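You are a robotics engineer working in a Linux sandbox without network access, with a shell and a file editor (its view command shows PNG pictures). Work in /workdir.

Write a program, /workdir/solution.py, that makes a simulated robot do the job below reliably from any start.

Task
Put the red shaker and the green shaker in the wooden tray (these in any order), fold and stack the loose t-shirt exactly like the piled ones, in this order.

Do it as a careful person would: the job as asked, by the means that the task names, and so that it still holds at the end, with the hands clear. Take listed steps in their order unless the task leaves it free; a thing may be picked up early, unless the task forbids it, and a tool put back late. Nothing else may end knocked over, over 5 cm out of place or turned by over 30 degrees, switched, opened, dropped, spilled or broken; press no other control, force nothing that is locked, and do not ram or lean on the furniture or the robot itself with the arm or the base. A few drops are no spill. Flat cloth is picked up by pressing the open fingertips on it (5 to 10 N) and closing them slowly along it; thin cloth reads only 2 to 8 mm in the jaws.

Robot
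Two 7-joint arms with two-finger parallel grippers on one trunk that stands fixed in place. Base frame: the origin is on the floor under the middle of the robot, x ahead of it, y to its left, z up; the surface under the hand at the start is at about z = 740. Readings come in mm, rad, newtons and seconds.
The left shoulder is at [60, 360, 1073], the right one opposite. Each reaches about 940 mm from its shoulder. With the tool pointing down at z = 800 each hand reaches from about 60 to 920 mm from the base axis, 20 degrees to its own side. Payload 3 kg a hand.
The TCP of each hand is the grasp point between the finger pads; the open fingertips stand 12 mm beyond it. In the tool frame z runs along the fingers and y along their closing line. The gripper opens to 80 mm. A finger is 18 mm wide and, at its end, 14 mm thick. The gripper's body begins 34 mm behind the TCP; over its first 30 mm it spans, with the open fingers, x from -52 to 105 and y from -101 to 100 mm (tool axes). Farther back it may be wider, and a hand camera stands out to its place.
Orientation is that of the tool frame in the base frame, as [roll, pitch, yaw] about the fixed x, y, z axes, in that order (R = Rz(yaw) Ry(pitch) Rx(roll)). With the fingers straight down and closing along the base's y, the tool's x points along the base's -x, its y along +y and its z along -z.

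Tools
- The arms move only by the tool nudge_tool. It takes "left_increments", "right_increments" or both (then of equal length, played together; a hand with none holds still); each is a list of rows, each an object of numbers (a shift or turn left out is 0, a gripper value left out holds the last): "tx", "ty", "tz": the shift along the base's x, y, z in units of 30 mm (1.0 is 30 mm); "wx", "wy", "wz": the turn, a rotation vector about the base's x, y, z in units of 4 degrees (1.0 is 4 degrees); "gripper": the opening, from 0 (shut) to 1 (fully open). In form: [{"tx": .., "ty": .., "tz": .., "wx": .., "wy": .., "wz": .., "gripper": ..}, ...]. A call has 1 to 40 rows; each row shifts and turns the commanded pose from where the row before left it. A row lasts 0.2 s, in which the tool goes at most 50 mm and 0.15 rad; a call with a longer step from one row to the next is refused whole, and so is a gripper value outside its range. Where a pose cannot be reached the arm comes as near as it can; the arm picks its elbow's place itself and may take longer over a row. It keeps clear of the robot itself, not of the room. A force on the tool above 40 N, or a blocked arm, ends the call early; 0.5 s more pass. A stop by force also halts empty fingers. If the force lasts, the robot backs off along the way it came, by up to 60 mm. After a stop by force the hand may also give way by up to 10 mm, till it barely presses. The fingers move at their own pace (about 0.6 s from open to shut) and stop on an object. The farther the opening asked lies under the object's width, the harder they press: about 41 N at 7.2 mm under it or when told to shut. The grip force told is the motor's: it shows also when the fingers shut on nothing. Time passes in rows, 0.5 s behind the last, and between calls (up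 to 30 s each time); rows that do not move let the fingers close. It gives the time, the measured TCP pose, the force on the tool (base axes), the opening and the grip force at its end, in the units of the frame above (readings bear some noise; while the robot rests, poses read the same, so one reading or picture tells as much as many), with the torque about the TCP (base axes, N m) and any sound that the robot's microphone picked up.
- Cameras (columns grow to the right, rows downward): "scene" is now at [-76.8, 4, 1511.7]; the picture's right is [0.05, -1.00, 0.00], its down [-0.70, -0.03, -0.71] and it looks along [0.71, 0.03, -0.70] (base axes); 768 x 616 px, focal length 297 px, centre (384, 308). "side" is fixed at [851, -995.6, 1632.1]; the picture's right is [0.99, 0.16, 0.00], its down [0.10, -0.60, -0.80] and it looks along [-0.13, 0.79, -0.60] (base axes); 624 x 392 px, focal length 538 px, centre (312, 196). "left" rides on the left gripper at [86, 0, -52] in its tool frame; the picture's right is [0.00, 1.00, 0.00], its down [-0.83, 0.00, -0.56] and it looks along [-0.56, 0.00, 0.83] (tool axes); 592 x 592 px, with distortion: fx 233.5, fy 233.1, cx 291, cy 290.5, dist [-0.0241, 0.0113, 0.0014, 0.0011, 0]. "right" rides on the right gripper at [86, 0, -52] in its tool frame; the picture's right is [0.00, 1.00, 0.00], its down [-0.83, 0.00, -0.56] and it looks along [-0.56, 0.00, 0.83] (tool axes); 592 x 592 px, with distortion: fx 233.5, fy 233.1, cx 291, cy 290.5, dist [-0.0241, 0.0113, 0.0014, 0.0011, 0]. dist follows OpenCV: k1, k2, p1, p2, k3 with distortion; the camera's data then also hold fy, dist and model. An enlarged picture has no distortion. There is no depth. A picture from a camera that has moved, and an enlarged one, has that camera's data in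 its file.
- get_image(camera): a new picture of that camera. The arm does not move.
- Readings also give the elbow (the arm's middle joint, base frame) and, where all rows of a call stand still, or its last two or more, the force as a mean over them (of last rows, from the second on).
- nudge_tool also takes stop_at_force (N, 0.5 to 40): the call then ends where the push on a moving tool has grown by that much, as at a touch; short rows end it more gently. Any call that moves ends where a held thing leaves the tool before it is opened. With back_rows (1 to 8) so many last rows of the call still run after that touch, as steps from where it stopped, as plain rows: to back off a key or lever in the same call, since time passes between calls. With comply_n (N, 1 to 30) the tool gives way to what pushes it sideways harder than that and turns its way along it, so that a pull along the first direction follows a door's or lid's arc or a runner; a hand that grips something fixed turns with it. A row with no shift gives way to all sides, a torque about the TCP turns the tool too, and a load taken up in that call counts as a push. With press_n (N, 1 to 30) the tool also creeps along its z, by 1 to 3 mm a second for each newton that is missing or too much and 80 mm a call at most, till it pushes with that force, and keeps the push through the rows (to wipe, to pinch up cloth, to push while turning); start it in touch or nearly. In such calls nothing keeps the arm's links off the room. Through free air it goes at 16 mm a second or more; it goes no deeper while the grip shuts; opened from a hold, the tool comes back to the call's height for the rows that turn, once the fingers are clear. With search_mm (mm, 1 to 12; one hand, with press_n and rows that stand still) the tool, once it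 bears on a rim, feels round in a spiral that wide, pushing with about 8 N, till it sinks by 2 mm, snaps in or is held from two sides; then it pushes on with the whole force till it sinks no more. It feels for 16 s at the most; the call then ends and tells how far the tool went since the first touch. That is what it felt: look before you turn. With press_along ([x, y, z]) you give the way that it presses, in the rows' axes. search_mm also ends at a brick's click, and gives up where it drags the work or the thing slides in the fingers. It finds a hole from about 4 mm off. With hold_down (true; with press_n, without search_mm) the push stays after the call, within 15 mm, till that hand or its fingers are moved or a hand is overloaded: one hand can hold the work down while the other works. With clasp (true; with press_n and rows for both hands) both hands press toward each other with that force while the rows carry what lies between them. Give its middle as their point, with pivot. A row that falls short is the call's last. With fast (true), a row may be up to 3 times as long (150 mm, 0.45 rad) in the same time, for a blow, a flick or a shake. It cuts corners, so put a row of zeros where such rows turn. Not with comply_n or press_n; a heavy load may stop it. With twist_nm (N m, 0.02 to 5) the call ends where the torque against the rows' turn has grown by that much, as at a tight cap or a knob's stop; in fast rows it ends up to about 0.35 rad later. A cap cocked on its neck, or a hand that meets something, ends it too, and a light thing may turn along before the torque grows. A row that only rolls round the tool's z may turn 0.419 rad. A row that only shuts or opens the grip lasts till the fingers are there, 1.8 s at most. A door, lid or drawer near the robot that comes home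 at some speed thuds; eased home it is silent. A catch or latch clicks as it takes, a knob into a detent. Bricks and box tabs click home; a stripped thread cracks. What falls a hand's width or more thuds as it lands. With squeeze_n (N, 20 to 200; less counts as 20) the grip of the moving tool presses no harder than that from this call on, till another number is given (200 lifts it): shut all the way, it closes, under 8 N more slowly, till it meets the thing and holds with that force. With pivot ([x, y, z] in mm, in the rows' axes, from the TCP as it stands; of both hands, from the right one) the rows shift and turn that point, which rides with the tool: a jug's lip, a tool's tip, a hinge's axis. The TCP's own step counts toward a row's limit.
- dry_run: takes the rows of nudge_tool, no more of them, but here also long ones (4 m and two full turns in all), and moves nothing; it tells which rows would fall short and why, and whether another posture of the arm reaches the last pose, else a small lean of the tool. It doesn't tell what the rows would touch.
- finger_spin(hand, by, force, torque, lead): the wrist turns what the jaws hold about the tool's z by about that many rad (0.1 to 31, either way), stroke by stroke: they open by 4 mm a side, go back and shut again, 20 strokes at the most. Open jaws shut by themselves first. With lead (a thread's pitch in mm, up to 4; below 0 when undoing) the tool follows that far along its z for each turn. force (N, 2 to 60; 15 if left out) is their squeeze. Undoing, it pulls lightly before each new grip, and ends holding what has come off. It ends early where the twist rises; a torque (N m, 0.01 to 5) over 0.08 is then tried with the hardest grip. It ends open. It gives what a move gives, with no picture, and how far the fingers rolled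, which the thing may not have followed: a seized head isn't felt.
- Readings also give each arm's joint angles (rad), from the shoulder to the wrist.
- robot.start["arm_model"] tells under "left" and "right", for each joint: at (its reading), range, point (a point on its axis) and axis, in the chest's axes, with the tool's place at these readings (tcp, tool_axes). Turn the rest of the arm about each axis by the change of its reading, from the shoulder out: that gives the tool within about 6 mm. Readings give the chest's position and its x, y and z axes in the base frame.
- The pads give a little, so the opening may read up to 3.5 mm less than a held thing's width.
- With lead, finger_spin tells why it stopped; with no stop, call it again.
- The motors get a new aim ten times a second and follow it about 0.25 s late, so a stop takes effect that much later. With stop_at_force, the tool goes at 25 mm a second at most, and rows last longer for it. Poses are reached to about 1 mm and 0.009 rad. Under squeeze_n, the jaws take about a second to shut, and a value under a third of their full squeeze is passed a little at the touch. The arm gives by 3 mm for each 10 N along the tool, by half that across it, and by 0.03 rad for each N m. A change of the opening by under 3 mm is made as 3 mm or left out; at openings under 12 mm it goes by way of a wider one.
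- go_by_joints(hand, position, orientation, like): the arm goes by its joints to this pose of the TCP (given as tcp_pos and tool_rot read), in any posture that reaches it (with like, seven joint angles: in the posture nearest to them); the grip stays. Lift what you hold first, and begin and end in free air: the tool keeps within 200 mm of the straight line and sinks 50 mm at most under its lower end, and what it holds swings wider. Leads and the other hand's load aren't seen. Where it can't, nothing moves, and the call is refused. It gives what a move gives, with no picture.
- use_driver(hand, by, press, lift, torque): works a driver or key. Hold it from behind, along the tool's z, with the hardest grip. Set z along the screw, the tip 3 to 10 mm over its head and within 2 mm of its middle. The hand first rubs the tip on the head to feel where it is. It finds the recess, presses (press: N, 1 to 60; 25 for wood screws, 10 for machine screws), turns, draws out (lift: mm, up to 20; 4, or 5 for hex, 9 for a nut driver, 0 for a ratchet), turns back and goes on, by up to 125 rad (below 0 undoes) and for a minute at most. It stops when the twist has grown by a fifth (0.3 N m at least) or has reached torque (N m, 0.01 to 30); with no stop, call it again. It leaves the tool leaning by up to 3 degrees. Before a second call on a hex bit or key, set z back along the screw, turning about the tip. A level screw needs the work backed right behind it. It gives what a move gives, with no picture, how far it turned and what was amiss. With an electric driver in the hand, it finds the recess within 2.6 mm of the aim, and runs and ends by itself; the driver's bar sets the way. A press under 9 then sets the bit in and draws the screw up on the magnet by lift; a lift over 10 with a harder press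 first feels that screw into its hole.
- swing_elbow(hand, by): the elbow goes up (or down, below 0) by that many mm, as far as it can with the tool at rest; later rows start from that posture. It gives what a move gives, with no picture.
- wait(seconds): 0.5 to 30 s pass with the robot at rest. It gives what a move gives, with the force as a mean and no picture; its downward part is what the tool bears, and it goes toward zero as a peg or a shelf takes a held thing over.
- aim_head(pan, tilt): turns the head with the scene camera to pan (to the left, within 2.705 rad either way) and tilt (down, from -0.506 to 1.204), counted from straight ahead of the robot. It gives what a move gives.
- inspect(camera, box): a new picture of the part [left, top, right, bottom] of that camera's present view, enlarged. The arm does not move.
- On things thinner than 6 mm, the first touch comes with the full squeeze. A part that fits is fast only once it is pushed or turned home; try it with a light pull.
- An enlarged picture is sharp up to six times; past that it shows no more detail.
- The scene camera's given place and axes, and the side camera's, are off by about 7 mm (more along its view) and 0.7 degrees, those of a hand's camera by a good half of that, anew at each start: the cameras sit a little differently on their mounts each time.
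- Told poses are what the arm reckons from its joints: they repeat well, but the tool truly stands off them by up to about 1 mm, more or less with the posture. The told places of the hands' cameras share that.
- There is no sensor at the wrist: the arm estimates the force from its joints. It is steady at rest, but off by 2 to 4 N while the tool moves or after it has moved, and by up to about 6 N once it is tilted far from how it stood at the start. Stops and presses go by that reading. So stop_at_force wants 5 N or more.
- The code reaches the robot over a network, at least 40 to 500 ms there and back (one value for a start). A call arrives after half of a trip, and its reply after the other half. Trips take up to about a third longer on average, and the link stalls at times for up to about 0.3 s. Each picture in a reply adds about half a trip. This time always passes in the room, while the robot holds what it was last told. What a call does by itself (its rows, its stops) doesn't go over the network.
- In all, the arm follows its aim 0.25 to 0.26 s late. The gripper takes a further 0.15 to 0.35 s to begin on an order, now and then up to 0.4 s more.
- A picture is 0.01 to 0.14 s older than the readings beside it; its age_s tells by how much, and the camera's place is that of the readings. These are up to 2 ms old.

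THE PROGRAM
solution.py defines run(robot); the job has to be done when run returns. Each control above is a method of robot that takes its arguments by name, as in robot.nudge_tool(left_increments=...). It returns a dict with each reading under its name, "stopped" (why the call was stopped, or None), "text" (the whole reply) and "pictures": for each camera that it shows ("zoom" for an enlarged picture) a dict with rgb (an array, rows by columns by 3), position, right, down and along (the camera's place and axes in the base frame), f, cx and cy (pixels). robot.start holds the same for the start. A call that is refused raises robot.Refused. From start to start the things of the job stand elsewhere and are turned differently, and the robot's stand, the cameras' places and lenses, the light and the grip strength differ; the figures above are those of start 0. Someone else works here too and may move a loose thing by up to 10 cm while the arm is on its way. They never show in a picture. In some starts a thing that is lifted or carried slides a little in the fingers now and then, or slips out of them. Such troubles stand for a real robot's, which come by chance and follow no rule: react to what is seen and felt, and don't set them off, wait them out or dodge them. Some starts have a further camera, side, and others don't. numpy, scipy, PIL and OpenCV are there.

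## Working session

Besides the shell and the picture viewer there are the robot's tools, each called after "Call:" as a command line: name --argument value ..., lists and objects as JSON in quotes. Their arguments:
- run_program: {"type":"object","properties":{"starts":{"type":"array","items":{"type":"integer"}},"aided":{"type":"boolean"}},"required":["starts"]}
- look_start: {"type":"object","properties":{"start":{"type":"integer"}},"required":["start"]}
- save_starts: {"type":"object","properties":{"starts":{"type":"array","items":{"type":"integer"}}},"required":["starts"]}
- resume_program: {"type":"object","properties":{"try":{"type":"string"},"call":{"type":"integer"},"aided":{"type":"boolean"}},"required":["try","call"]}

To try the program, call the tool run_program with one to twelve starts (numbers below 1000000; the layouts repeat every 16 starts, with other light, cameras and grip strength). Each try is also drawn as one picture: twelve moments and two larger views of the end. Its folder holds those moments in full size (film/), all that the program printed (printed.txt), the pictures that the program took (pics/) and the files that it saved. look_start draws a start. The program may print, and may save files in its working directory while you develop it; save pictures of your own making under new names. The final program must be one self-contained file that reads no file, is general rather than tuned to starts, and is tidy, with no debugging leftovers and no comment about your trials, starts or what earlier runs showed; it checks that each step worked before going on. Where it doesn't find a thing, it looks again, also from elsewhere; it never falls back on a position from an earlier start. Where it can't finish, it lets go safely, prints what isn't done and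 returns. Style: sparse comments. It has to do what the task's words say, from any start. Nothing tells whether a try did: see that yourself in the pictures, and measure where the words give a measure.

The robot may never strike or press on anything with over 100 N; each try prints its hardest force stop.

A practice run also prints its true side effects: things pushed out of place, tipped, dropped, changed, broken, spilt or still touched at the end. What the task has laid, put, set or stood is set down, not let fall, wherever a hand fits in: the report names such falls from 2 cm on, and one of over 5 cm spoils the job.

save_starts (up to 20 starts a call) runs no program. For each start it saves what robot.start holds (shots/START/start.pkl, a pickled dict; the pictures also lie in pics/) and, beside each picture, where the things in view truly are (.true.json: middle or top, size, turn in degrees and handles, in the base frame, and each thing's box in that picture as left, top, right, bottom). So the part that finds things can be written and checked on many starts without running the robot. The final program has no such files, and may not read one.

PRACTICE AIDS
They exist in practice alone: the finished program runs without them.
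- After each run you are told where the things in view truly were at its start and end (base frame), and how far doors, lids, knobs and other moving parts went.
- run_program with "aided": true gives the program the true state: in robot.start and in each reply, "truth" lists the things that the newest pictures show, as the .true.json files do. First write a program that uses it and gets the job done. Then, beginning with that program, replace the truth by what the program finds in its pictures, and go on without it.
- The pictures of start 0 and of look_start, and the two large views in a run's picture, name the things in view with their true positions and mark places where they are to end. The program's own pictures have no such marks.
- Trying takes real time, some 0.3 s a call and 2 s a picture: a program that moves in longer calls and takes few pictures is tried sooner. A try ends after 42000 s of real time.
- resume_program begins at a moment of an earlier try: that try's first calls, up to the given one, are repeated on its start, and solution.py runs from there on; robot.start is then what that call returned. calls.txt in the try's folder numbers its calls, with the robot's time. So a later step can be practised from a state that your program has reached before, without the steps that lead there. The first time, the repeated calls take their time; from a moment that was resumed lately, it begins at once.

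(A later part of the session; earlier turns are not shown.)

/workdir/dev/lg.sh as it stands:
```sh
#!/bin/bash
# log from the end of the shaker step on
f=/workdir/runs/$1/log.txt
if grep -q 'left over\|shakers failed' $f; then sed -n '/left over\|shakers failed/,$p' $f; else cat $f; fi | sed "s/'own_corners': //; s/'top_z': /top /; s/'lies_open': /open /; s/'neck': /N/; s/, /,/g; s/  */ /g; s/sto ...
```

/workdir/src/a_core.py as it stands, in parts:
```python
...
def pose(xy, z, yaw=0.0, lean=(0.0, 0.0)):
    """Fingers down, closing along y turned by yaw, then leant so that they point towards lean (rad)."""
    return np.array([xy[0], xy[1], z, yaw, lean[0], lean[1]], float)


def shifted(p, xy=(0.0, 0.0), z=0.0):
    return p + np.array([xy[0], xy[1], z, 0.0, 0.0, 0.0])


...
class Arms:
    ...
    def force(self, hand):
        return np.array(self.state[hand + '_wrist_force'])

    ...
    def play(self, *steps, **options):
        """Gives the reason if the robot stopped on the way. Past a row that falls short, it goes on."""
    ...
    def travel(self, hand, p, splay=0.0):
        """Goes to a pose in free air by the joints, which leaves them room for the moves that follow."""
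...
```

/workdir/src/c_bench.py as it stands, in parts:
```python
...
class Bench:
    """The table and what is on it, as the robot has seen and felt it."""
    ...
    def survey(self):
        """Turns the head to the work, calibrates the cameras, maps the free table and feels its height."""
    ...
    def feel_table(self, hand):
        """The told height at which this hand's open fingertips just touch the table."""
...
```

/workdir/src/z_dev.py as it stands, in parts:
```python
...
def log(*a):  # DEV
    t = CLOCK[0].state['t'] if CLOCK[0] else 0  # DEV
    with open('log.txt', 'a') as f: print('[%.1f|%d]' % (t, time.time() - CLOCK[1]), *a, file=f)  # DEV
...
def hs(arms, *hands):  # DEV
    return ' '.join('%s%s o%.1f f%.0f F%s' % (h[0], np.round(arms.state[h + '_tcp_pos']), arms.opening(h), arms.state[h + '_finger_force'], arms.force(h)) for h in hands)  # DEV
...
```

View /workdir/tmp/m.png

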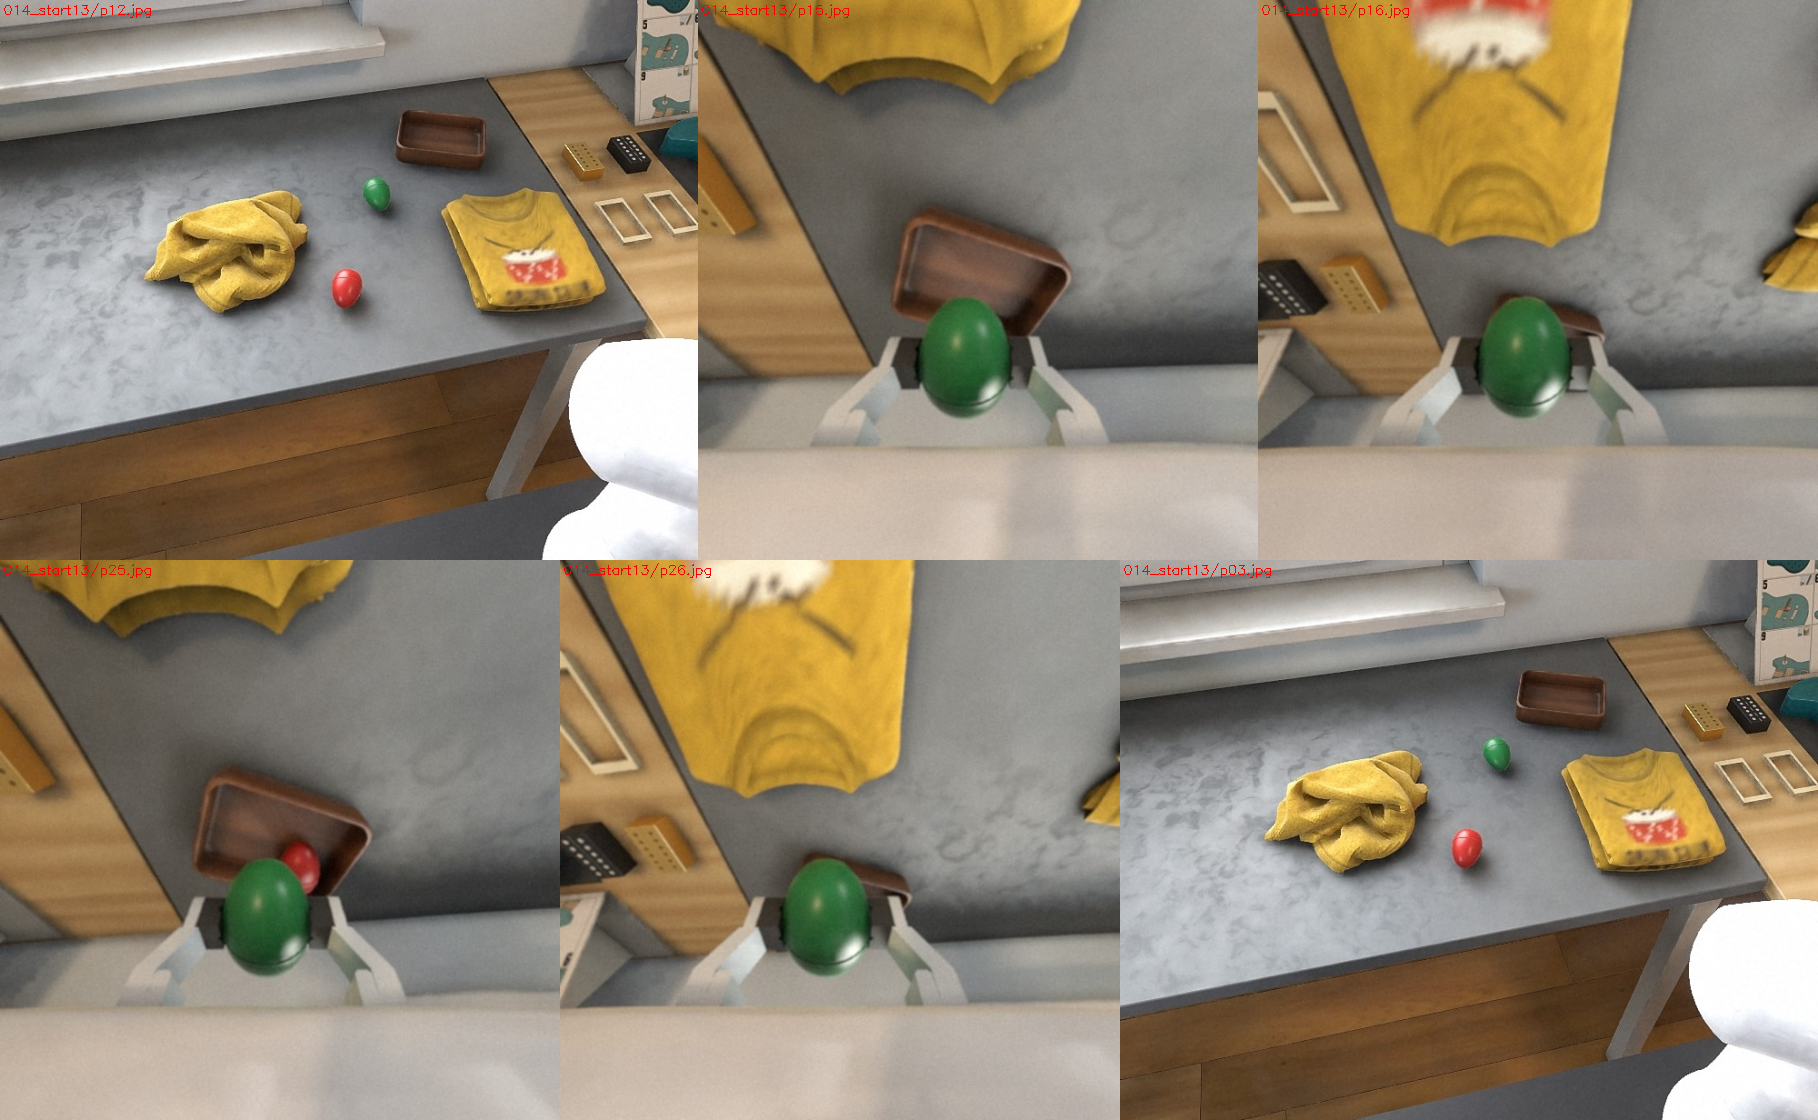

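```bash
cd /workdir; dev/lg.sh 014_start13 200 | grep -v 'travel\|follow\|told\| down ' | head -70; python3 dev/stages.py 4 1.5 014_start13; grep -h calib runs/01[0-4]*/log.txt | cut -c1-200
```

```text
[508.5|2207] left over []
[508.5|2207] variant {'rounds': 7,'accept': True,'hem_bite': 36,'drag2': 40}
[513.4|2221] p53 right {top 813,[[612,-49,741],[585,12,741],[567,50,745],[654,-120,741]],open 0.24,N[607,74,741]}
[521.4|2245] p54 right {top 813,[[612,-49,741],[585,12,741],[567,50,745],[654,-120,741]],open 0.24,N[607,74,741]}
[524.9|2258] p55 scene {top 813,[[612,-49,741],[585,12,741],[567,50,745],[654,-120,741]],open 0.24,N[607,74,741]}
[524.9|2258] pile [ 495.34 -446.86] -0.07256334350290668 [99.52 88.72] 35.0 room -352.16184110648385 383.5928550959957 mark [-55.29 0.63]
[524.9|2260] p56 scene {top 813,[[612,-49,741],[585,12,741],[567,50,745],[654,-120,741]],open 0.24,N[607,74,741]}
[524.9|2261] fit any score 301 origin [706.59 13.18] angle 188 matched 0.18 area 39
[532.3|2282] p57 left {top 813,[[612,-49,741],[585,12,741],[567,50,745],[654,-120,741]],open 0.24,N[607,74,741]}
[532.3|2282] tips [array([ 681.,-144.]),array([ 609.,-147.]),array([523.,-95.]),array([498., -3.]),array([579., 92.]),array([634., 70.])] shoulders 0
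[541.3|2496] shut l[ 667. -128. 753.] o6.3 f17 F[-1. 2.2 7.5]
[561.3|3122] p58 scene {top 802,[[606,-193,744],[557,-37,741],[509,27,742],[529,-336,761]],open 0.42,N[416,-172,759]}
[561.3|3122] ends [array([ 500.,-344.]),array([ 570.,-352.]),array([ 628.,-192.]),array([ 640.,-172.]),array([ 400.,-136.]),array([680.,-44.]),array([473., -4.]),array([511., 29.]),array([554., 31.])]
[574.8|3504] shut l[554. 16. 756.] o3.7 f9 F[-1.3 1.2 6.6] r[ 514. -328. 759.] o5.5 f20 F[-0.4 -2.8 7.2]
[580.0|3692] taut 345.96680963212305 -> 391.93635060423236 l[ 369. 95. 1118.] o3.7 f8 F[-1.2 -0.1 -1.3] r[ 370. -297. 1120.] o4.8 f19 F[-2.2 0.6 -1.2]
[591.2|3957] p59 scene {top 775,[[445,-264,742],[452,43,748],[665,97,741],[726,-296,757]],open 0.65,N[603,-135,760]}
[591.2|3958] fit any score 721 origin [ 454.05 -116.11] angle -2 matched 0.46 area 103
[591.2|3958] side 1 [ 0. 0.98 0.98 -0. 385.05] True
[591.2|3958] side -1 [ 0. 0.99 0.99 0.01 380.46] True
[597.1|3976] p60 left {top 775,[[445,-264,742],[452,43,748],[665,97,741],[726,-296,757]],open 0.65,N[603,-135,760]}
[597.1|3976] tips [array([ 791.,-314.]),array([ 765.,-253.]),array([ 457.,-262.]),array([734., 79.]),array([682.,105.]),array([467., 38.])] shoulders 0
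[609.0|4199] shut l[ 474. -248. 755.] o3.7 f11 F[0.1 0.6 7.2]
[626.8|4496] p61 scene {top 784,[[545,-322,749],[557,-179,742],[514,50,741],[462,-31,765]],open 0.34,N[560,56,746]}
[626.8|4497] ends [array([ 501.,-346.]),array([ 564.,-345.]),array([443.,-25.]),array([619., 59.]),array([504.,105.])]
[640.4|4726] shut l[508. 91. 756.] o4.1 f9 F[0.5 2.1 6.9] r[ 514. -332. 754.] o4.8 f30 F[-1.8 -1.9 6.9]
[645.4|4862] taut 422.31330260300473 -> 472.31330260300473 l[ 370. 175. 1118.] o3.7 f8 F[ 0.2 -3.3 -1.6] r[ 371. -298. 1120.] o4.8 f30 F[-1.6 2.7 -0.1]
[656.2|5049] p62 scene {top 778,[[746,-272,742],[512,-148,742],[627,167,749],[594,-24,761]],open 0.44,N[694,112,742]}
[656.2|5049] fit any score 717 origin [ 639.99 -240.59] angle 53 matched 0.44 area 71
[656.2|5049] side 1 [ 0. 1. 1. 0.04 383.92] True
[656.2|5049] side -1 [ 0. 0.85 0.42 0. 383.77] False
[662.8|5069] p63 left {top 778,[[746,-272,742],[512,-148,742],[627,167,749],[594,-24,761]],open 0.44,N[694,112,742]}
[662.8|5070] tips [array([ 736.,-307.]),array([ 527.,-152.]),array([722.,173.]),array([628.,162.]),array([625., 78.])] shoulders 0
[675.2|5245] shut l[ 550. -148. 754.] o4.1 f30 F[-1.4 2.4 6.9]
[691.0|5579] p64 scene {top 777,[[490,-175,742],[511,-296,754],[518,-20,766],[606,81,748]],open 0.45,N[441,44,750]}
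[691.0|5579] ends [array([ 537.,-351.]),array([ 469.,-175.]),array([ 459.,-141.]),array([449.,-95.]),array([440.,-66.]),array([647., -4.]),array([422., 58.]),array([641., 79.])]
[700.3|5724] shut l[630. 69. 754.] o1.9 f30 F[-1.5 2.3 6.6] r[ 547. -334. 759.] o3.3 f30 F[-4.3 0.5 7.2]
[706.2|5886] taut 411.45610487419685 -> 461.45610487419685 l[ 369. 164. 1118.] o1.9 f30 F[ 0. -0.4 -1.7] r[ 370. -298. 1120.] o3.3 f30 F[-1.9 1.8 -0.2]
[716.5|6058] p65 scene {top 768,[[591,-155,742],[661,-327,752],[392,-201,749],[717,162,741]],open 0.75,N[487,36,742]}
[716.5|6058] fit any score 1061 origin [ 805.59 -232.05] angle 140 matched 0.64 area 119
[716.5|6058] side 1 [ 0.7 0.68 0.7 0.16 376.95] False
[716.5|6058] side -1 [ 0.81 0. 0. -0. 368.65] False
[722.1|6074] p66 left {top 768,[[591,-155,742],[661,-327,752],[392,-201,749],[717,162,741]],open 0.75,N[487,36,742]}
[722.1|6074] tips [array([ 748.,-317.]),array([ 406.,-211.]),array([ 759.,-241.]),array([ 484.,-225.]),array([727.,159.]),array([740., 75.]),array([533., 84.])] shoulders 0
[737.2|6289] shut l[ 426. -200. 755.] o4.4 f10 F[-2. -0.6 6.2]
[752.4|6625] p67 scene {top 793,[[485,7,741],[466,-59,741],[510,-303,758],[458,108,753]],open 0.31,N[574,-106,776]}
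[752.4|6625] ends [array([ 554.,-353.]),array([ 599.,-278.]),array([ 624.,-100.]),array([626., 42.]),array([551., 64.]),array([477.,115.])]
[765.5|6921] shut l[480. 100. 755.] o4.4 f8 F[-0.4 0.5 6. ] r[ 552. -332. 755.] o2.6 f30 F[-4.2 0.2 6.9]
[769.8|7051] taut 437.87044517643204 -> 487.87044517643204 l[ 370. 190. 1120.] o4.4 f8 F[-0.2 -3.5 -1.6] r[ 370. -299. 1119.] o2.6 f30 F[-2.6 2.7 -2.4]
[779.6|7227] p68 scene {top 783,[[427,72,742],[445,-235,751],[698,-247,770],[697,183,751]],open 0.69,N[671,-53,742]}
[779.6|7227] fit any score 1077 origin [443.62 -88.55] angle 365 matched 0.58 area 113
[779.6|7227] side 1 [ 0. 0.99 0.99 -0.02 382.18] True
[779.6|7227] side -1 [ 0. 0.98 0.99 -0.02 385.2 ] True
[786.1|7246] p69 left {top 783,[[427,72,742],[445,-235,751],[698,-247,770],[697,183,751]],open 0.69,N[671,-53,742]}
[786.1|7246] tips [array([ 714.,-274.]),array([ 459.,-231.]),array([711.,184.]),array([438., 65.]),array([688.,127.])] shoulders 0
[794.9|7394] shut l[ 475. -216. 754.] o3.7 f30 F[1.9 0.6 5.9]
[812.5|7735] p70 scene {top 782,[[585,-195,742],[533,-319,747],[632,-33,748],[465,44,741]],open 0.38,N[493,64,761]}
[812.5|7735] ends [array([ 525.,-350.]),array([ 575.,-353.]),array([ 629.,-261.]),array([ 483.,-166.]),array([ 479.,-138.]),array([472.,-87.]),array([464.,-51.]),array([654.,-44.]),array([568., 51.]),
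[822.6|7881] shut l[473. 70. 754.] o4.1 f30 F[1.2 0.2 6.7] r[ 537. -334. 756.] o4.1 f23 F[-3.7 -0.8 7. ]
[826.9|7990] taut 408.81555351897174 -> 444.9102234947576 l[ 368. 154. 1118.] o4.1 f30 F[ 0.4 0.6 -2.4] r[ 370. -291. 1119.] o4.1 f23 F[-1.6 0.4 -1.3]
[838.5|8169] p71 scene {top 778,[[538,-201,742],[730,-276,746],[565,-30,744],[584,77,759]],open 0.49,N[731,136,762]}
[838.5|8170] fit any score 592 origin [ 673.1 -269.92] angle 64 matched 0.36 area 75
[844.2|8186] p72 left {top 778,[[538,-201,742],[730,-276,746],[565,-30,744],[584,77,759]],open 0.49,N[731,136,762]}
[844.2|8186] tips [array([ 728.,-290.]),array([ 538.,-194.]),array([731.,143.]),array([579.,101.]),array([588., 58.]),array([725., 26.]),array([742.,-11.]),array([579.,-32.]),array([714., 4.])] should
[859.3|8392] shut l[ 561. -189. 754.] o4.1 f9 F[0.4 4.3 6.6]
[874.4|8644] p73 scene {top 787,[[513,-319,756],[453,-200,742],[626,-52,741],[481,-29,776]],open 0.35,N[547,52,742]}
[874.4|8644] ends [array([ 569.,-351.]),array([ 459.,-188.]),array([ 619.,-180.]),array([ 628.,-150.]),array([ 456.,-104.]),array([584.,-98.]),array([ 632.,-101.]),array([658.,-71.]),array([459.,-15.]
[884.0|8741] shut l[606. 57. 755.] o2.6 f30 F[-0.4 0.9 6.1] r[ 557. -335. 757.] o1.9 f29 F[-1.3 -2.8 6.4]
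[889.6|8849] taut 394.9026121744023 -> 444.6376494051925 l[ 370. 147. 1118.] o2.6 f30 F[-2. -3. -3.] r[ 371. -298. 1119.] o1.9 f30 F[-2.7 3.2 -1.2]
[899.9|8994] p74 scene {top 779,[[587,-288,742],[537,-222,742],[595,73,750],[474,-40,753]],open 0.64,N[662,132,749]}
[899.9|8994] fit any score 561 origin [ 572.03 -272.43] angle 60 matched 0.31 area 96
[15.7|58] calib 699 meet 358 flat 172 [ 0.9  -0.63 -1.29 -0.6   0.53 -0.3   1.82  0.09  0.74  0.67 -1.23  1.06  0.3   0.24  0.23  0.24 -0.68 -0.89]
[21.3|74] calib 738 meet 417 flat 113 [-0.77  0.36 -0.92 -0.22 -0.53 -0.67  1.42 -0.8  -0.44 -1.03 -1.76  1.08 -0.22  0.23 -0.48  0.84 -0.26  0.02]
[15.6|59] calib 713 meet 413 flat 154 [-0.64 -0.55  0.75 -1.15  0.56 -0.57  0.07  0.39 -1.37 -0.45 -0.17 -0.19 -0.56 -0.68  0.23 -0.24  0.56  0.33]
[26.0|83] calib 694 meet 420 flat 118 [ 0.66 -0.14 -0.76 -0.52 -0.41 -0.49 -0.78  0.55 -0.42 -0.1   0.38  0.65  0.21 -0.03 -0.47  0.62 -0.36 -0.75]
[16.2|60] calib 655 meet 415 flat 166 [-0.09  0.02  1.45  0.53  0.64  0.26  0.9   1.07  0.13 -0.43 -0.83 -0.56  0.77  0.54 -1.57  0.09 -0.23  0.29]
[15.2|57] calib 732 meet 447 flat 155 [-0.3   1.12  0.79  0.14 -0.16 -0.56  0.59  0.2  -0.86 -0.69  0.75  0.55  0.17 -0.22 -0.58 -0.01  0.57 -0.47]
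[15.9|57] calib 697 meet 340 flat 164 [ 0.71 -0.74 -1.18 -0.52  0.33 -0.27  1.72 -0.05  0.82  0.75 -1.29  1.    0.23  0.35  0.21  0.19 -0.72 -0.87]
[23.3|74] calib 753 meet 387 flat 127 [ 0.49  0.25 -0.1  -0.42 -0.2  -0.25  0.4   0.91  0.22 -0.22  0.42 -1.1   0.28 -0.69 -0.25 -1.03  0.27  0.07]
[17.6|60] calib 693 meet 319 flat 85 [-0.7  -0.53 -0.06 -0.63  0.54  0.49  1.56  0.63 -1.54 -0.16  0.45 -0.6  -0.07  0.48 -0.26  1.02  0.25  1.19]
[22.7|74] calib 767 meet 408 flat 123 [-0.76  0.46 -1.1  -0.27 -0.35 -0.68  1.36 -0.76 -0.57 -1.04 -1.82  1.22 -0.29  0.11 -0.49  0.89 -0.29  0.07]
[20.8|69] calib 684 meet 419 flat 162 [ 1.12 -0.8  -0.75 -0.58 -0.49 -0.27 -1.52  0.92 -0.21 -0.86 -0.2   0.01  0.05  0.84 -0.02 -1.12 -0.71  0.59]
[26.2|82] calib 709 meet 435 flat 120 [ 0.75 -0.21 -0.74 -0.41 -0.34 -0.51 -0.81  0.65 -0.22 -0.28  0.39  0.41  0.42 -0.18 -0.46  0.72 -0.27 -0.8 ]
```

View /workdir/tmp/m.png

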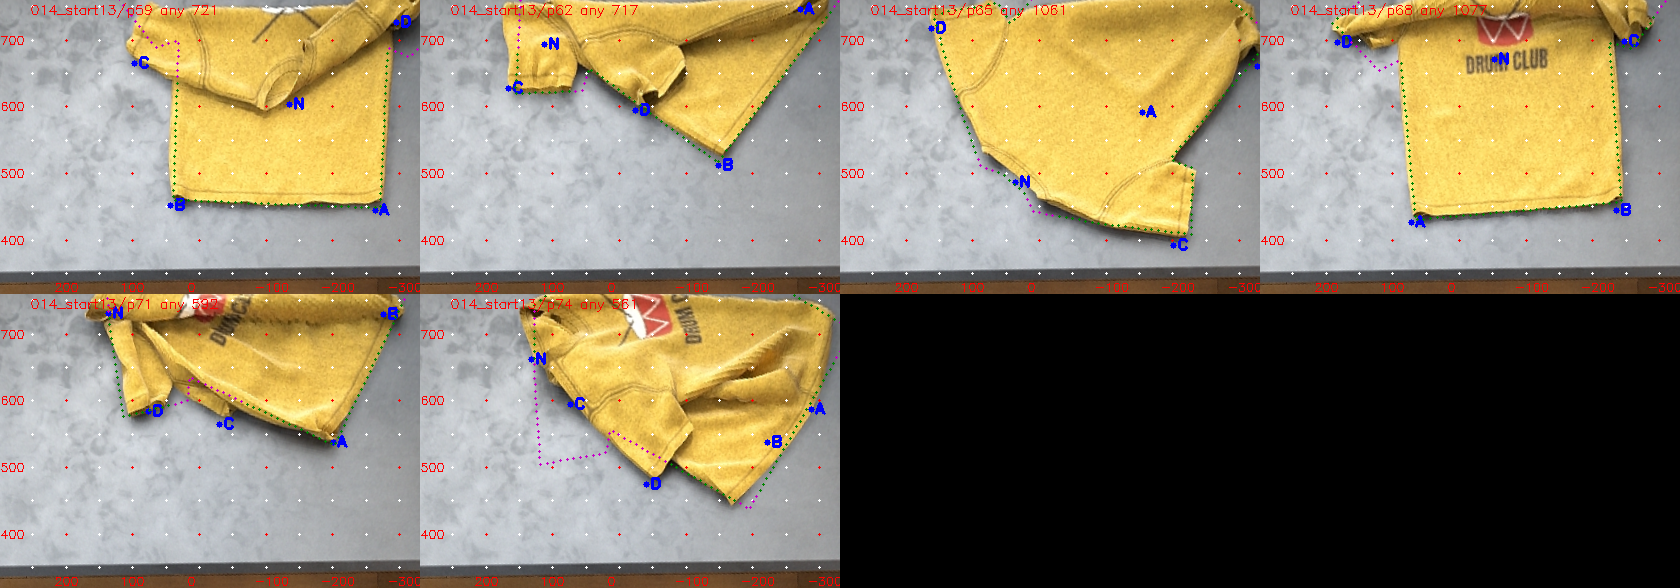

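```bash
cd /workdir; grep -H 'passed its limit' runs/*/log.txt | sed 's/told.*stopped in/ /' | cut -c1-170; echo; grep -h -B6 -A3 'passed its limit' runs/014_start15/log.txt | grep -v travel | cut -c1-250; sed -n '106,111p' runs/014_start4/calls.txt | cut -c1-400; ls runs/014_start4 | grep -v '^p[0-9]'; cat dev/ortho.py
```

```text
runs/006_start15/log.txt:[69.1|198] right   row 5 (right hand): the force on the tool passed its limit at 102 N (the readings are from after the stop); the commanded pose
runs/006_start15/log.txt:[72.2|208] right   row 8 (right hand): the force on the tool passed its limit at 85 N (the readings are from after the stop); the commanded pose 
runs/009_start4/log.txt:[46.8|127] right   row 8 (right hand): the force on the tool passed its limit at 40 N (the readings are from after the []
runs/014_start15/log.txt:[319.4|4472] left   row 5 (right hand): the force on the tool passed its limit at 76 N (the readings are from after the []
runs/014_start15/log.txt:[319.4|4472] right   row 5 (right hand): the force on the tool passed its limit at 76 N (the readings are from after the []
runs/014_start4/log.txt:[282.0|3312] left   row 5 (right hand): the force on the tool passed its limit at 97 N (the readings are from after the []
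runs/014_start4/log.txt:[282.0|3312] right   row 5 (right hand): the force on the tool passed its limit at 97 N (the readings are from after the []

[308.3|4366] p34 scene {'top_z': 802, 'own_corners': [[522, 27, 765], [526, 153, 742], [465, 106, 741], [500, -259, 765]], 'lies_open': 0.39, 'neck': [495, -87, 744]}
[308.3|4366] follow [ 449.01 -401.65    0.08] 2.036999877238089
[308.3|4366] ends [array([ 479., -287.]), array([ 537., -241.]), array([ 550., -177.]), array([ 432., -141.]), array([426., -78.]), array([413., -65.]), array([614.,  37.]), array([392.,  49.]), array([520., 160.])]
[316.4|4396] down l[515. 148. 760.] o40.4 f0 F[ 0.2 -1.2  0.1] r[ 488. -269.  760.] o45.8 f0 F[-0.1 -0.6  1. ]
[319.4|4472] left told [515.06 147.24 759.4   -1.64  -0.    -0.  ] off [ 1.14 -0.34 -4.6   0.    0.   -0.01] stopped in row 5 (right hand): the force on the tool passed its limit at 76 N (the readings are from after the []
[319.4|4472] right told [ 488.15 -269.36  759.6     1.51    0.      0.  ] off [-0.55  0.36 -7.1   0.   -0.    0.  ] stopped in row 5 (right hand): the force on the tool passed its limit at 76 N (the readings are from after the []
[319.4|4472] shut l[516. 147. 755.] o3.0 f37 F[ 0.3 -1.   1.6] r[ 488. -269.  752.] o7.4 f9 F[ 0.1 -1.3  1.3]
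[326.0|4674] taut 416.79840279454606 -> 466.79840279454606 l[ 369.  278. 1122.] o3.0 f37 F[ 0.8 -2.8  0.4] r[ 371. -189. 1122.] o7.3 f9 F[ 0.8 -0.1  0.9]
[336.4|4881] p35 scene {'top_z': 774, 'own_corners': [[535, 64, 742], [708, 268, 742], [407, 103, 748], [736, -202, 741]], 'lies_open': 0.6, 'neck': [553, -115, 742]}
106 273.9 s go_by_joints
107 276.3 s go_by_joints
108 279.2 s nudge_tool
109 282.0 s nudge_tool
110 284.4 s nudge_tool
111 288.8 s nudge_tool
bare.png
calls.txt
film
film.png
log.txt
pics
printed.txt
solution.py
import sys,pickle,cv2,numpy as np
sys.path.insert(0,'/workdir')
import solution as S
def load(f):
    d=pickle.load(open(f,'rb'))
    st=mount=None
    if isinstance(d,tuple):
        if len(d)==4: d,st,cam,mount=d
        else: d=d[0]
    p=S.Picture(d)
    if mount is not None: p.origin,p.axes=p.corrected(mount)
    return p,st
def shirt(st):
    for t in (st or {}).get('truth') or []:
        if t['name']=='yellow t-shirt': return t
def ortho(f,lo,hi,cell=1.0,z=742,step=50,marks=True):
    p,st=load(f); g=S.Grid(lo,hi,cell)
    im=np.dstack([g.sample(p,p.rgb[...,k],z) for k in (2,1,0)]).clip(0,255).astype(np.uint8)[::-1,::-1].copy()
    px=lambda xy:(int(round(g.shape[1]-1-g.index(xy)[1])),int(round(g.shape[0]-1-g.index(xy)[0])))
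    for x in range(int(np.ceil(lo[0]/step))*step,int(hi[0]),step):
        for y in range(int(np.ceil(lo[1]/step))*step,int(hi[1]),step): cv2.circle(im,px((x,y)),1,(0,0,255) if x%100==0 and y%100==0 else (255,255,255),-1)
        if x%100==0: cv2.putText(im,str(x),(0,px((x,0))[1]+4),0,0.4,(0,0,255),1)
    for y in range(int(np.ceil(lo[1]/100))*100,int(hi[1]),100): cv2.putText(im,str(y),(px((0,y))[0]-12,im.shape[0]-3),0,0.4,(0,0,255),1)
    t=shirt(st)
    if t and marks:
        for n,q in zip('ABCDN',t['own_corners']+[t['neck']]):
            cv2.circle(im,px(q),3,(255,0,0),-1); cv2.putText(im,n,tuple(np.add(px(q),4).tolist()),0,0.5,(255,0,0),2)
    return im,px
if __name__=='__main__':
    a=sys.argv
    lo=[float(a[3]),float(a[4])]; hi=[float(a[5]),float(a[6])]; cell=float(a[2]); cols=int(a[1])
    ims=[]
    for f in a[7:]:
        im,_=ortho(f,lo,hi,cell); cv2.putText(im,'/'.join(f.split('/')[-2:]),(30,14),0,0.45,(0,0,255),1); ims.append(im)
    while len(ims)%cols: ims.append(ims[0]*0)
    cv2.imwrite('/workdir/tmp/m.png',np.vstack([np.hstack(ims[i:i+cols]) for i in range(0,len(ims),cols)]))
```

```bash
cd /workdir; grep -h ' shut ' runs/01[0-4]*/log.txt | grep -o '[lr]\[[^]]*\] o[0-9.]* f[0-9]* F\[[^]]*\]' | tr -d '[]' | awk '{ $1=""; print }' | python3 -c "
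import sys,re
import collections
c=collections.Counter()
for l in sys.stdin:
    m=re.search(r'(\d+)\. o([\d.]+) f(\d+)',l)
    if m: c[int(m.group(1))]+=1
print(sorted(c.items()))"
```

```text
[(752, 2), (753, 2), (754, 33), (755, 55), (756, 27), (757, 23), (758, 11), (759, 6), (760, 6), (764, 1)]
```

```bash
cd /workdir; cat dev/build.sh; cat > dev/e10.py <<'E'
import traceback
def run(robot):
    try:
        b = Bench(robot); a = b.arms
        b.survey(); b.feel_table('right')
        t = b.touch['right']; xy = a.aim['right'][:2].copy()
        log('touch', t, xy)
        def trial(name, opening, h, rows, press, squeeze, strokes=1, split=False, lift=0):
            a.travel('right', pose(xy, t + 60, 1.5))
            a.play({'right': pose(xy, t + 25, 1.5), 'grip': {'right': opening}}, {'right': pose(xy, t + h, 1.5), 'speed': 60}, squeeze_n=200)
            closing = [{'grip': {'right': max(13.0, opening * (1 - k / strokes))}} for k in range(1, strokes)]
            first = {'right': a.aim['right'], 'rows': rows}
            r0 = None
            if split:
                r0 = a.play(first, press_n=press); log('   pressed', a.state['right_tcp_pos'][2] - t, a.force('right'))
                first = {'right': shifted(a.aim['right'], z=lift), 'rows': 1}
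            opt = {} if lift else dict(press_n=press)
            r = a.play(first, *closing, {'grip': {'right': 0}}, {'rows': 1}, squeeze_n=squeeze, **opt)
            log('TRIAL', name, (r0 or '')[:90], '|', (r or '')[:90], '%.1f' % (a.state['right_tcp_pos'][2] - t), hs(a, 'right'))
        for _ in range(2):
            trial('base', 46, 7, 4, 7, 60)
            trial('long', 46, 7, 10, 7, 60)
            trial('near', 46, 2, 4, 7, 60)
            trial('split', 46, 7, 4, 7, 60, split=True)
            trial('splitlift', 46, 7, 4, 7, 60, split=True, lift=3)
            trial('sq200', 46, 7, 4, 7, 200)
            trial('sq20', 46, 7, 4, 7, 20)
            trial('stroke', 46, 7, 4, 7, 200, strokes=6)
            trial('p5', 46, 7, 4, 5, 60)
    except Exception: log(traceback.format_exc())
E
dev/build.sh dev/e10.py; python3 -c "import solution"
```

```text
#!/bin/bash
cd /workdir; cat src/a_core.py src/a2_calib.py src/b_shakers.py src/c_bench.py $(ls src/[d-x]_*.py 2>/dev/null) src/z_dev.py "$@" > solution.py; python3 -m py_compile solution.py
```

Call:
run_program --starts '[4,15,0]' --aided true

```text
start 4: the program ran to its end; ended at 161 s after 78 calls; force stops 8, the hardest at 56 N; side effects: none; picture: runs/015_start4/film.png
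truly, at the start (base frame, mm): red shaker middle [440.0, -247.0, 760.0], turned 49.0 degrees; shaker tray top [828.0, -458.0, 745.0], turned -97.0 degrees; green shaker middle [636.0, -346.0, 760.0], turned 76.0 degrees; yellow t-shirt middle [580.0, -176.0, 766.0], its own corners (two of the hem, then the upper outer ends) [[599.0, -180.0, 741.0], [555.0, -129.0, 741.0], [527.0, -98.0, 745.0], [659.0, -236.0, 741.0]], the middle of its top edge [558.0, -63.0, 741.0], 24% lying open; folded yellow t-shirt middle [506.0, -555.0, 771.0], turned -89.0 degrees; folded yellow t-shirt middle [516.0, -551.0, 750.0], turned -92.0 degrees; pickup ring middle [525.0, -735.0, 744.0], turned -90.0 degrees; tension nut middle [499.0, 299.0, 818.0], turned -90.0 degrees; gold pickup middle [660.0, -735.0, 752.0], turned -90.0 degrees; pickup ring middle [525.0, -820.0, 744.0], turned -90.0 degrees
truly, at the end (base frame, mm): red shaker middle [440.0, -247.0, 760.0], turned 49.0 degrees; shaker tray top [828.0, -458.0, 745.0], turned -97.0 degrees; green shaker middle [636.0, -346.0, 760.0], turned 76.0 degrees; yellow t-shirt middle [580.0, -176.0, 766.0], its own corners (two of the hem, then the upper outer ends) [[599.0, -180.0, 741.0], [555.0, -129.0, 741.0], [527.0, -98.0, 745.0], [659.0, -236.0, 741.0]], the middle of its top edge [558.0, -63.0, 741.0], 24% lying open; folded yellow t-shirt middle [516.0, -551.0, 750.0], turned -92.0 degrees; folded yellow t-shirt middle [506.0, -555.0, 771.0], turned -89.0 degrees; wooden tray middle [828.0, -458.0, 757.0], turned -97.0 degrees; pickup ring middle [525.0, -735.0, 744.0], turned -90.0 degrees; scrap tray middle [474.0, 585.0, 755.0], turned -90.0 degrees; gold pickup middle [660.0, -735.0, 752.0], turned -90.0 degrees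; drum hoop middle [560.0, 385.0, 806.0], turned -90.0 degrees; mesh head middle [549.0, 385.0, 800.0], turned -90.0 degrees

start 15: the program ran to its end; ended at 142 s after 78 calls; force stops 4, the hardest at 40 N; side effects: none; picture: runs/015_start15/film.png
truly, at the start (base frame, mm): red shaker middle [491.0, -185.0, 760.0], turned -65.0 degrees; shaker tray top [801.0, -275.0, 745.0], turned -95.0 degrees; green shaker middle [412.0, -153.0, 760.0], turned 4.0 degrees; yellow t-shirt middle [540.0, 32.0, 766.0], its own corners (two of the hem, then the upper outer ends) [[558.0, 26.0, 741.0], [521.0, 82.0, 741.0], [497.0, 116.0, 745.0], [610.0, -38.0, 741.0]], the middle of its top edge [533.0, 146.0, 741.0], 24% lying open; folded yellow t-shirt middle [451.0, -403.0, 771.0], turned -84.0 degrees; folded yellow t-shirt middle [463.0, -394.0, 750.0], turned -87.0 degrees; gold pickup middle [610.0, -585.0, 752.0], turned -90.0 degrees; wooden tray middle [801.0, -275.0, 757.0], turned -95.0 degrees; pickup ring middle [475.0, -585.0, 744.0], turned -90.0 degrees; tension nut middle [449.0, 449.0, 818.0], turned -90.0 degrees
truly, at the end (base frame, mm): red shaker middle [491.0, -185.0, 760.0], turned -65.0 degrees; shaker tray top [801.0, -275.0, 745.0], turned -95.0 degrees; green shaker middle [412.0, -153.0, 760.0], turned 4.0 degrees; yellow t-shirt middle [540.0, 32.0, 766.0], its own corners (two of the hem, then the upper outer ends) [[558.0, 26.0, 741.0], [521.0, 82.0, 741.0], [497.0, 116.0, 745.0], [610.0, -38.0, 741.0]], the middle of its top edge [533.0, 146.0, 741.0], 24% lying open; wooden tray middle [801.0, -275.0, 757.0], turned -95.0 degrees; folded yellow t-shirt middle [463.0, -394.0, 750.0], turned -87.0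 degrees; folded yellow t-shirt middle [451.0, -403.0, 771.0], turned -84.0 degrees; gold pickup middle [610.0, -585.0, 752.0], turned -90.0 degrees; tension nut middle [449.0, 449.0, 818.0], turned -90.0 degrees; drum hoop middle [510.0, 535.0, 806.0], turned -90.0 degrees; mesh head middle [499.0, 535.0, 800.0], turned -90.0 degrees; pickup ring middle [475.0, -585.0, 744.0], turned -90.0 degrees; scrap tray middle [424.0, 735.0, 755.0], turned -90.0 degrees; black pickup middle [610.0, -670.0, 752.0], turned -90.0 degrees

start 0: the program ran to its end; ended at 124 s after 78 calls; force stops 1, the hardest at 40 N; side effects: none; picture: runs/015_start0/film.png
truly, at the start (base frame, mm): red shaker middle [539.0, -12.0, 760.0], turned 141.0 degrees; shaker tray top [905.0, -132.0, 745.0], turned -62.0 degrees; green shaker middle [770.0, -20.0, 760.0], turned 61.0 degrees; yellow t-shirt middle [730.0, 176.0, 766.0], its own corners (two of the hem, then the upper outer ends) [[747.0, 167.0, 741.0], [721.0, 229.0, 741.0], [704.0, 268.0, 745.0], [786.0, 95.0, 741.0]], the middle of its top edge [745.0, 290.0, 741.0], 24% lying open; folded yellow t-shirt middle [599.0, -230.0, 771.0], turned -94.0 degrees; folded yellow t-shirt middle [609.0, -231.0, 750.0], turned -97.0 degrees; pickup ring middle [625.0, -435.0, 744.0], turned -90.0 degrees; tension nut middle [599.0, 599.0, 818.0], turned -90.0 degrees
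truly, at the end (base frame, mm): red shaker middle [539.0, -12.0, 760.0], turned 141.0 degrees; shaker tray top [905.0, -132.0, 745.0], turned -62.0 degrees; green shaker middle [770.0, -20.0, 760.0], turned 61.0 degrees; yellow t-shirt middle [730.0, 176.0, 766.0], its own corners (two of the hem, then the upper outer ends) [[747.0, 167.0, 741.0], [721.0, 229.0, 741.0], [704.0, 268.0, 745.0], [786.0, 95.0, 741.0]], the middle of its top edge [745.0, 290.0, 741.0], 24% lying open; folded yellow t-shirt middle [609.0, -231.0, 750.0], turned -97.0 degrees; folded yellow t-shirt middle [599.0, -230.0, 771.0], turned -94.0 degrees; wooden tray middle [905.0, -132.0, 757.0], turned -62.0 degrees; pickup ring middle [625.0, -435.0, 744.0], turned -90.0 degrees; gold pickup middle [760.0, -435.0, 752.0], turned -90.0 degrees; tension nut middle [599.0, 599.0, 818.0], turned -90.0 degrees
```

```bash
cd /workdir; for s in 4 15 0; do echo == $s; grep 'TRIAL\|pressed\|touch' runs/015_start$s/log.txt | sed 's/(right hand): the force on the tool passed its limit//; s/(the readings are[a-z ]*//' | cut -c1-170; done
```

```text
== 4
[40.0|107] touch 752.2 [ 482.71 -366.88]
[47.1|124] TRIAL base  |  0.3 r[ 482. -367.  752.] o0.0 f30 F[-3.7 -0.3  7.6]
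[54.0|143] TRIAL long  | stopped in row 11  at 45 N (the readin 0.4 r[ 482. -366.  753.] o0.2 f1 F[-3.6 -1.1  0.7]
[59.6|157] TRIAL near  | stopped in row 5  at 45 N (the reading 0.7 r[ 480. -367.  753.] o4.0 f1 F[-5.2 -0.3 -2.1]
[65.6|173]    pressed 0.1999999999999318 [-2.2 -0.2  6.9]
[67.2|178] TRIAL split  | stopped in row 2  at 48 N (the reading 2.7 r[ 482. -367.  755.] o32.2 f4 F[0.  0.5 0.8]
[72.3|190]    pressed 0.0 [-1.4 -0.7  5.6]
[74.6|196] TRIAL splitlift  |  1.3 r[ 483. -367.  754.] o0.0 f33 F[-0.4 -0.6  0.4]
[80.9|214] TRIAL sq200  |  0.1 r[ 483. -367.  752.] o0.0 f31 F[-2.  -0.9  7.5]
[88.5|234] TRIAL sq20  |  0.2 r[ 483. -367.  752.] o0.0 f2 F[-2.5 -1.1  6.8]
[95.1|252] TRIAL stroke  |  0.2 r[ 483. -367.  752.] o0.0 f31 F[-2.8 -0.3  6.8]
[101.1|268] TRIAL p5  |  0.1 r[ 482. -367.  752.] o0.0 f32 F[-2.8  0.7  5.9]
[106.8|283] TRIAL base  | stopped in row 5  at 44 N (the reading 2.1 r[ 480. -366.  754.] o15.8 f2 F[-2.3  0.8  0.8]
[114.1|303] TRIAL long  | stopped in row 11  at 44 N (the readin 0.4 r[ 483. -367.  753.] o5.8 f4 F[-0.8 -1.4  0.6]
[120.0|318] TRIAL near  |  0.0 r[ 482. -367.  752.] o0.0 f33 F[-2.1 -0.2  6.8]
[125.0|332]    pressed 0.09999999999990905 [-2.  -0.5  8.4]
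[126.7|336] TRIAL split  | stopped in row 2  at 43 N (the reading 1.5 r[ 480. -366.  754.] o12.5 f5 F[-4.9  1.4 -0.7]
[132.3|351]    pressed 0.0 [-3.8 -0.1  8.9]
[134.5|357] TRIAL splitlift  |  0.0 r[ 482. -367.  752.] o0.0 f31 F[-1.9 -0.7 -0.5]
[140.0|372] TRIAL sq200  | stopped in row 5  at 40 N (the reading 0.2 r[ 483. -367.  752.] o5.1 f3 F[-1.1  0.8 -0.5]
[147.6|392] TRIAL sq20  |  0.1 r[ 482. -367.  752.] o0.0 f21 F[-2.  -0.6  6.9]
[155.1|414] TRIAL stroke  | stopped in row 10  at 56 N (the readin 0.2 r[ 482. -367.  752.] o0.0 f0 F[-1.   0.4  0.4]
[161.0|431] TRIAL p5  |  0.3 r[ 482. -367.  752.] o0.0 f31 F[-1.6 -0.3  0.6]
== 15
[34.1|93] touch 752.5 [ 620.8  -237.13]
[40.5|110] TRIAL base  | stopped in row 6  at 40 N (the reading 0.0 r[ 621. -237.  752.] o0.0 f0 F[-0.1 -2.6  2.6]
[47.4|129] TRIAL long  |  0.0 r[ 621. -237.  752.] o0.0 f28 F[-1.6 -1.3  8.6]
[52.9|143] TRIAL near  |  -0.2 r[ 622. -237.  752.] o0.0 f27 F[1.9 0.4 6.8]
[57.4|154]    pressed -0.10000000000002274 [-1.6 -2.8  7.8]
[58.9|159] TRIAL split  | stopped in row 2  at 40 N (the reading -0.1 r[ 621. -237.  752.] o34.1 f0 F[ 1.1 -2.3 -0.5]
[63.4|171]    pressed 0.0 [-1.8 -2.1  4.4]
[65.3|175] TRIAL splitlift  |  0.9 r[ 621. -237.  753.] o0.0 f27 F[ 0.5 -0.1  0.9]
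[70.7|189] TRIAL sq200  |  0.0 r[ 621. -237.  752.] o0.0 f27 F[-2.  -2.1  9.4]
[77.6|208] TRIAL sq20  |  0.0 r[ 621. -237.  752.] o0.0 f12 F[-1.1 -3.   6.9]
[83.9|225] TRIAL stroke  |  0.0 r[ 621. -237.  752.] o0.0 f29 F[-1.4 -2.4  7.4]
[89.5|240] TRIAL p5  |  -0.1 r[ 621. -238.  752.] o0.0 f27 F[ 0.1 -1.3  4.6]
[94.8|254] TRIAL base  |  -0.1 r[ 621. -237.  752.] o0.0 f27 F[-0.6 -2.1  7.1]
[101.1|271] TRIAL long  |  -0.1 r[ 620. -237.  752.] o0.0 f28 F[-4.2 -1.2 10.1]
[106.4|286] TRIAL near  |  -0.2 r[ 621. -237.  752.] o0.0 f28 F[-1.9 -1.6  6.3]
[111.0|298]    pressed 0.10000000000002274 [-2.2 -2.1  7.6]
[112.6|303] TRIAL split  | stopped in row 2  at 40 N (the reading 0.2 r[ 620. -237.  753.] o19.8 f2 F[ 0.6  0.3 -0.6]
[117.0|314]    pressed 0.0 [ 0.7 -0.6  3.8]
[119.2|319] TRIAL splitlift  |  0.9 r[ 621. -237.  753.] o0.0 f28 F[-0.8 -1.   0.7]
[124.3|332] TRIAL sq200  |  -0.2 r[ 621. -237.  752.] o0.0 f29 F[-1.1 -1.4  7.6]
[131.0|350] TRIAL sq20  |  -0.2 r[ 621. -237.  752.] o0.0 f22 F[-3.1 -2.5  8.1]
[136.2|364] TRIAL stroke  | stopped in row 6  at 40 N (the reading -0.2 r[ 622. -237.  752.] o30.8 f0 F[-1.7 -0.4  1. ]
[141.7|379] TRIAL p5  |  2.4 r[ 621. -237.  755.] o0.0 f27 F[-0.5 -0.9  1.9]
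== 0
[27.5|79] touch 752.3 [648.31 -70.35]
[33.7|93] TRIAL base  |  -0.2 r[649. -71. 752.] o0.0 f30 F[ 0.9 -0.4  3. ]
[39.3|108] TRIAL long  |  -0.1 r[649. -70. 752.] o0.0 f28 F[-0.5 -0.8  6.9]
[43.9|120] TRIAL near  |  -0.2 r[648. -70. 752.] o0.0 f30 F[-2.9 -1.2  8.3]
[47.7|130]    pressed 2.2000000000000455 [2.5 1.1 1.7]
[49.4|135] TRIAL split  |  -0.3 r[648. -70. 752.] o0.0 f32 F[0.5 0.3 6.2]
[53.1|144]    pressed 0.0 [ 2.5 -0.2  2.7]
[54.9|149] TRIAL splitlift  |  2.4 r[648. -70. 755.] o0.0 f32 F[ 2.  -0.7  0.1]
[59.9|162] TRIAL sq200  |  0.0 r[648. -70. 752.] o0.0 f32 F[-3.3 -1.1  8.7]
[65.8|177] TRIAL sq20  |  0.0 r[648. -71. 752.] o0.0 f4 F[1.6 1.2 4.1]
[72.0|193] TRIAL stroke  |  -0.2 r[648. -70. 752.] o0.0 f32 F[0.2 2.1 6.4]
[76.6|206] TRIAL p5  |  -0.1 r[649. -71. 752.] o0.0 f30 F[ 1.5 -0.4  5.1]
[81.1|219] TRIAL base  |  -0.1 r[648. -70. 752.] o0.0 f30 F[-0.9  0.2  6.7]
[86.5|233] TRIAL long  | stopped in row 11  at 40 N (the readin -0.1 r[649. -71. 752.] o5.5 f0 F[1.  1.  2.5]
[91.0|245] TRIAL near  |  0.0 r[648. -70. 752.] o0.0 f32 F[-0.7  1.3  7.3]
[94.8|255]    pressed 1.400000000000091 [1.2 0.5 1.9]
[96.4|260] TRIAL split  |  -0.1 r[648. -70. 752.] o0.0 f31 F[-4.   0.1  7.3]
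[100.1|269]    pressed 1.400000000000091 [ 0.1 -0.5  1.1]
[101.9|274] TRIAL splitlift  |  4.2 r[648. -70. 756.] o0.0 f32 F[-0.4 -0.2  0.8]
[106.9|287] TRIAL sq200  |  -0.2 r[649. -71. 752.] o0.0 f29 F[ 0.1 -1.7  8.1]
[113.0|302] TRIAL sq20  |  -0.1 r[648. -71. 752.] o0.0 f3 F[0.4 0.7 2.9]
[118.4|316] TRIAL stroke  |  -0.1 r[648. -70. 752.] o0.0 f29 F[-1.9 -2.2  8.1]
[123.7|330] TRIAL p5  |  -0.2 r[649. -71. 752.] o0.0 f30 F[ 3.1 -1.3  5.1]
```

```bash
cd /workdir; cat dev/t_cal.py; ls runs; ls runs/014_start13/pics | head -20; ls runs/00[3-5]*start19 2>/dev/null | head
```

```text
import sys,pickle; sys.path.insert(0,'dev')
exec(''.join(open('src/'+f).read() for f in ('a_core.py','a2_calib.py','b_shakers.py','z_dev.py')))
def log(*a): print(*a)
from truth import layout
for s in (19,20,22,27,29,31):
    T=layout(s); views=[]
    for k in range(3,12):
        views.append(('scene' if k==3 else HANDS[k%2],Picture(pickle.load(open(f'runs/005_start{s}/p{k:02d}.pkl','rb'))[0])))
    c=np.array(T['yellow t-shirt']['centre'][:2])
    t0=time.time(); M=calibrate(views,Grid(c+[-350,-800],c+[450,600],2.0),740.); print(s,time.time()-t0)
    for mode in (0,1):
        o=''
        for n,P in views:
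            if mode: P.origin,P.axes=P.corrected(M[n])
            o+=' '+n[0]
            for c in ('red','green'):
                t=T[c+' shaker']; b=find_egg(P,c,740,np.array(t['centre'][:2]))
                if b is not None and b.solidity>0.96: o+='(%.0f,%.0f)'%(*(fit_egg(b)[0]-t['centre'][:2]),)
            tr=find_tray(P,740)
            if tr: o+='T(%.0f,%.0f)'%(*(tr.centre-T['shaker tray']['top'][:2]),)
        print(o)
002_start0
003_start0
004_start16
004_start17
004_start18
004_start19
004_start20
004_start21
004_start22
004_start23
004_start24
004_start25
004_start26
004_start27
005_start19
005_start20
005_start22
005_start27
005_start29
005_start31
006_start12
006_start15
006_start2
006_start20
006_start6
006_start9
007_start0
007_start1
007_start10
007_start12
007_start7
007_start9
008_start0
008_start1
008_start12
008_start2
008_start7
008_start9
009_start0
009_start15
009_start3
009_start4
009_start5
009_start6
010_start0
010_start15
010_start3
010_start4
010_start5
010_start6
011_start6
012_start6
013_start6
014_start0
014_start11
014_start13
014_start15
014_start2
014_start4
015_start0
015_start15
015_start4
000_left.json
000_left.png
000_right.json
000_right.png
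000_scene.json
000_scene.png
000_side.json
000_side.png
002_zoom.json
002_zoom.png
005_scene.json
005_scene.png
006_zoom.json
006_zoom.png
008_left.json
008_left.png
009_right.json
009_right.png
012_left.json
012_left.png
runs/004_start19:
calls.txt
film
film.png
pics
printed.txt
r1.pkl
r1.png
r2.pkl
r2.png
```

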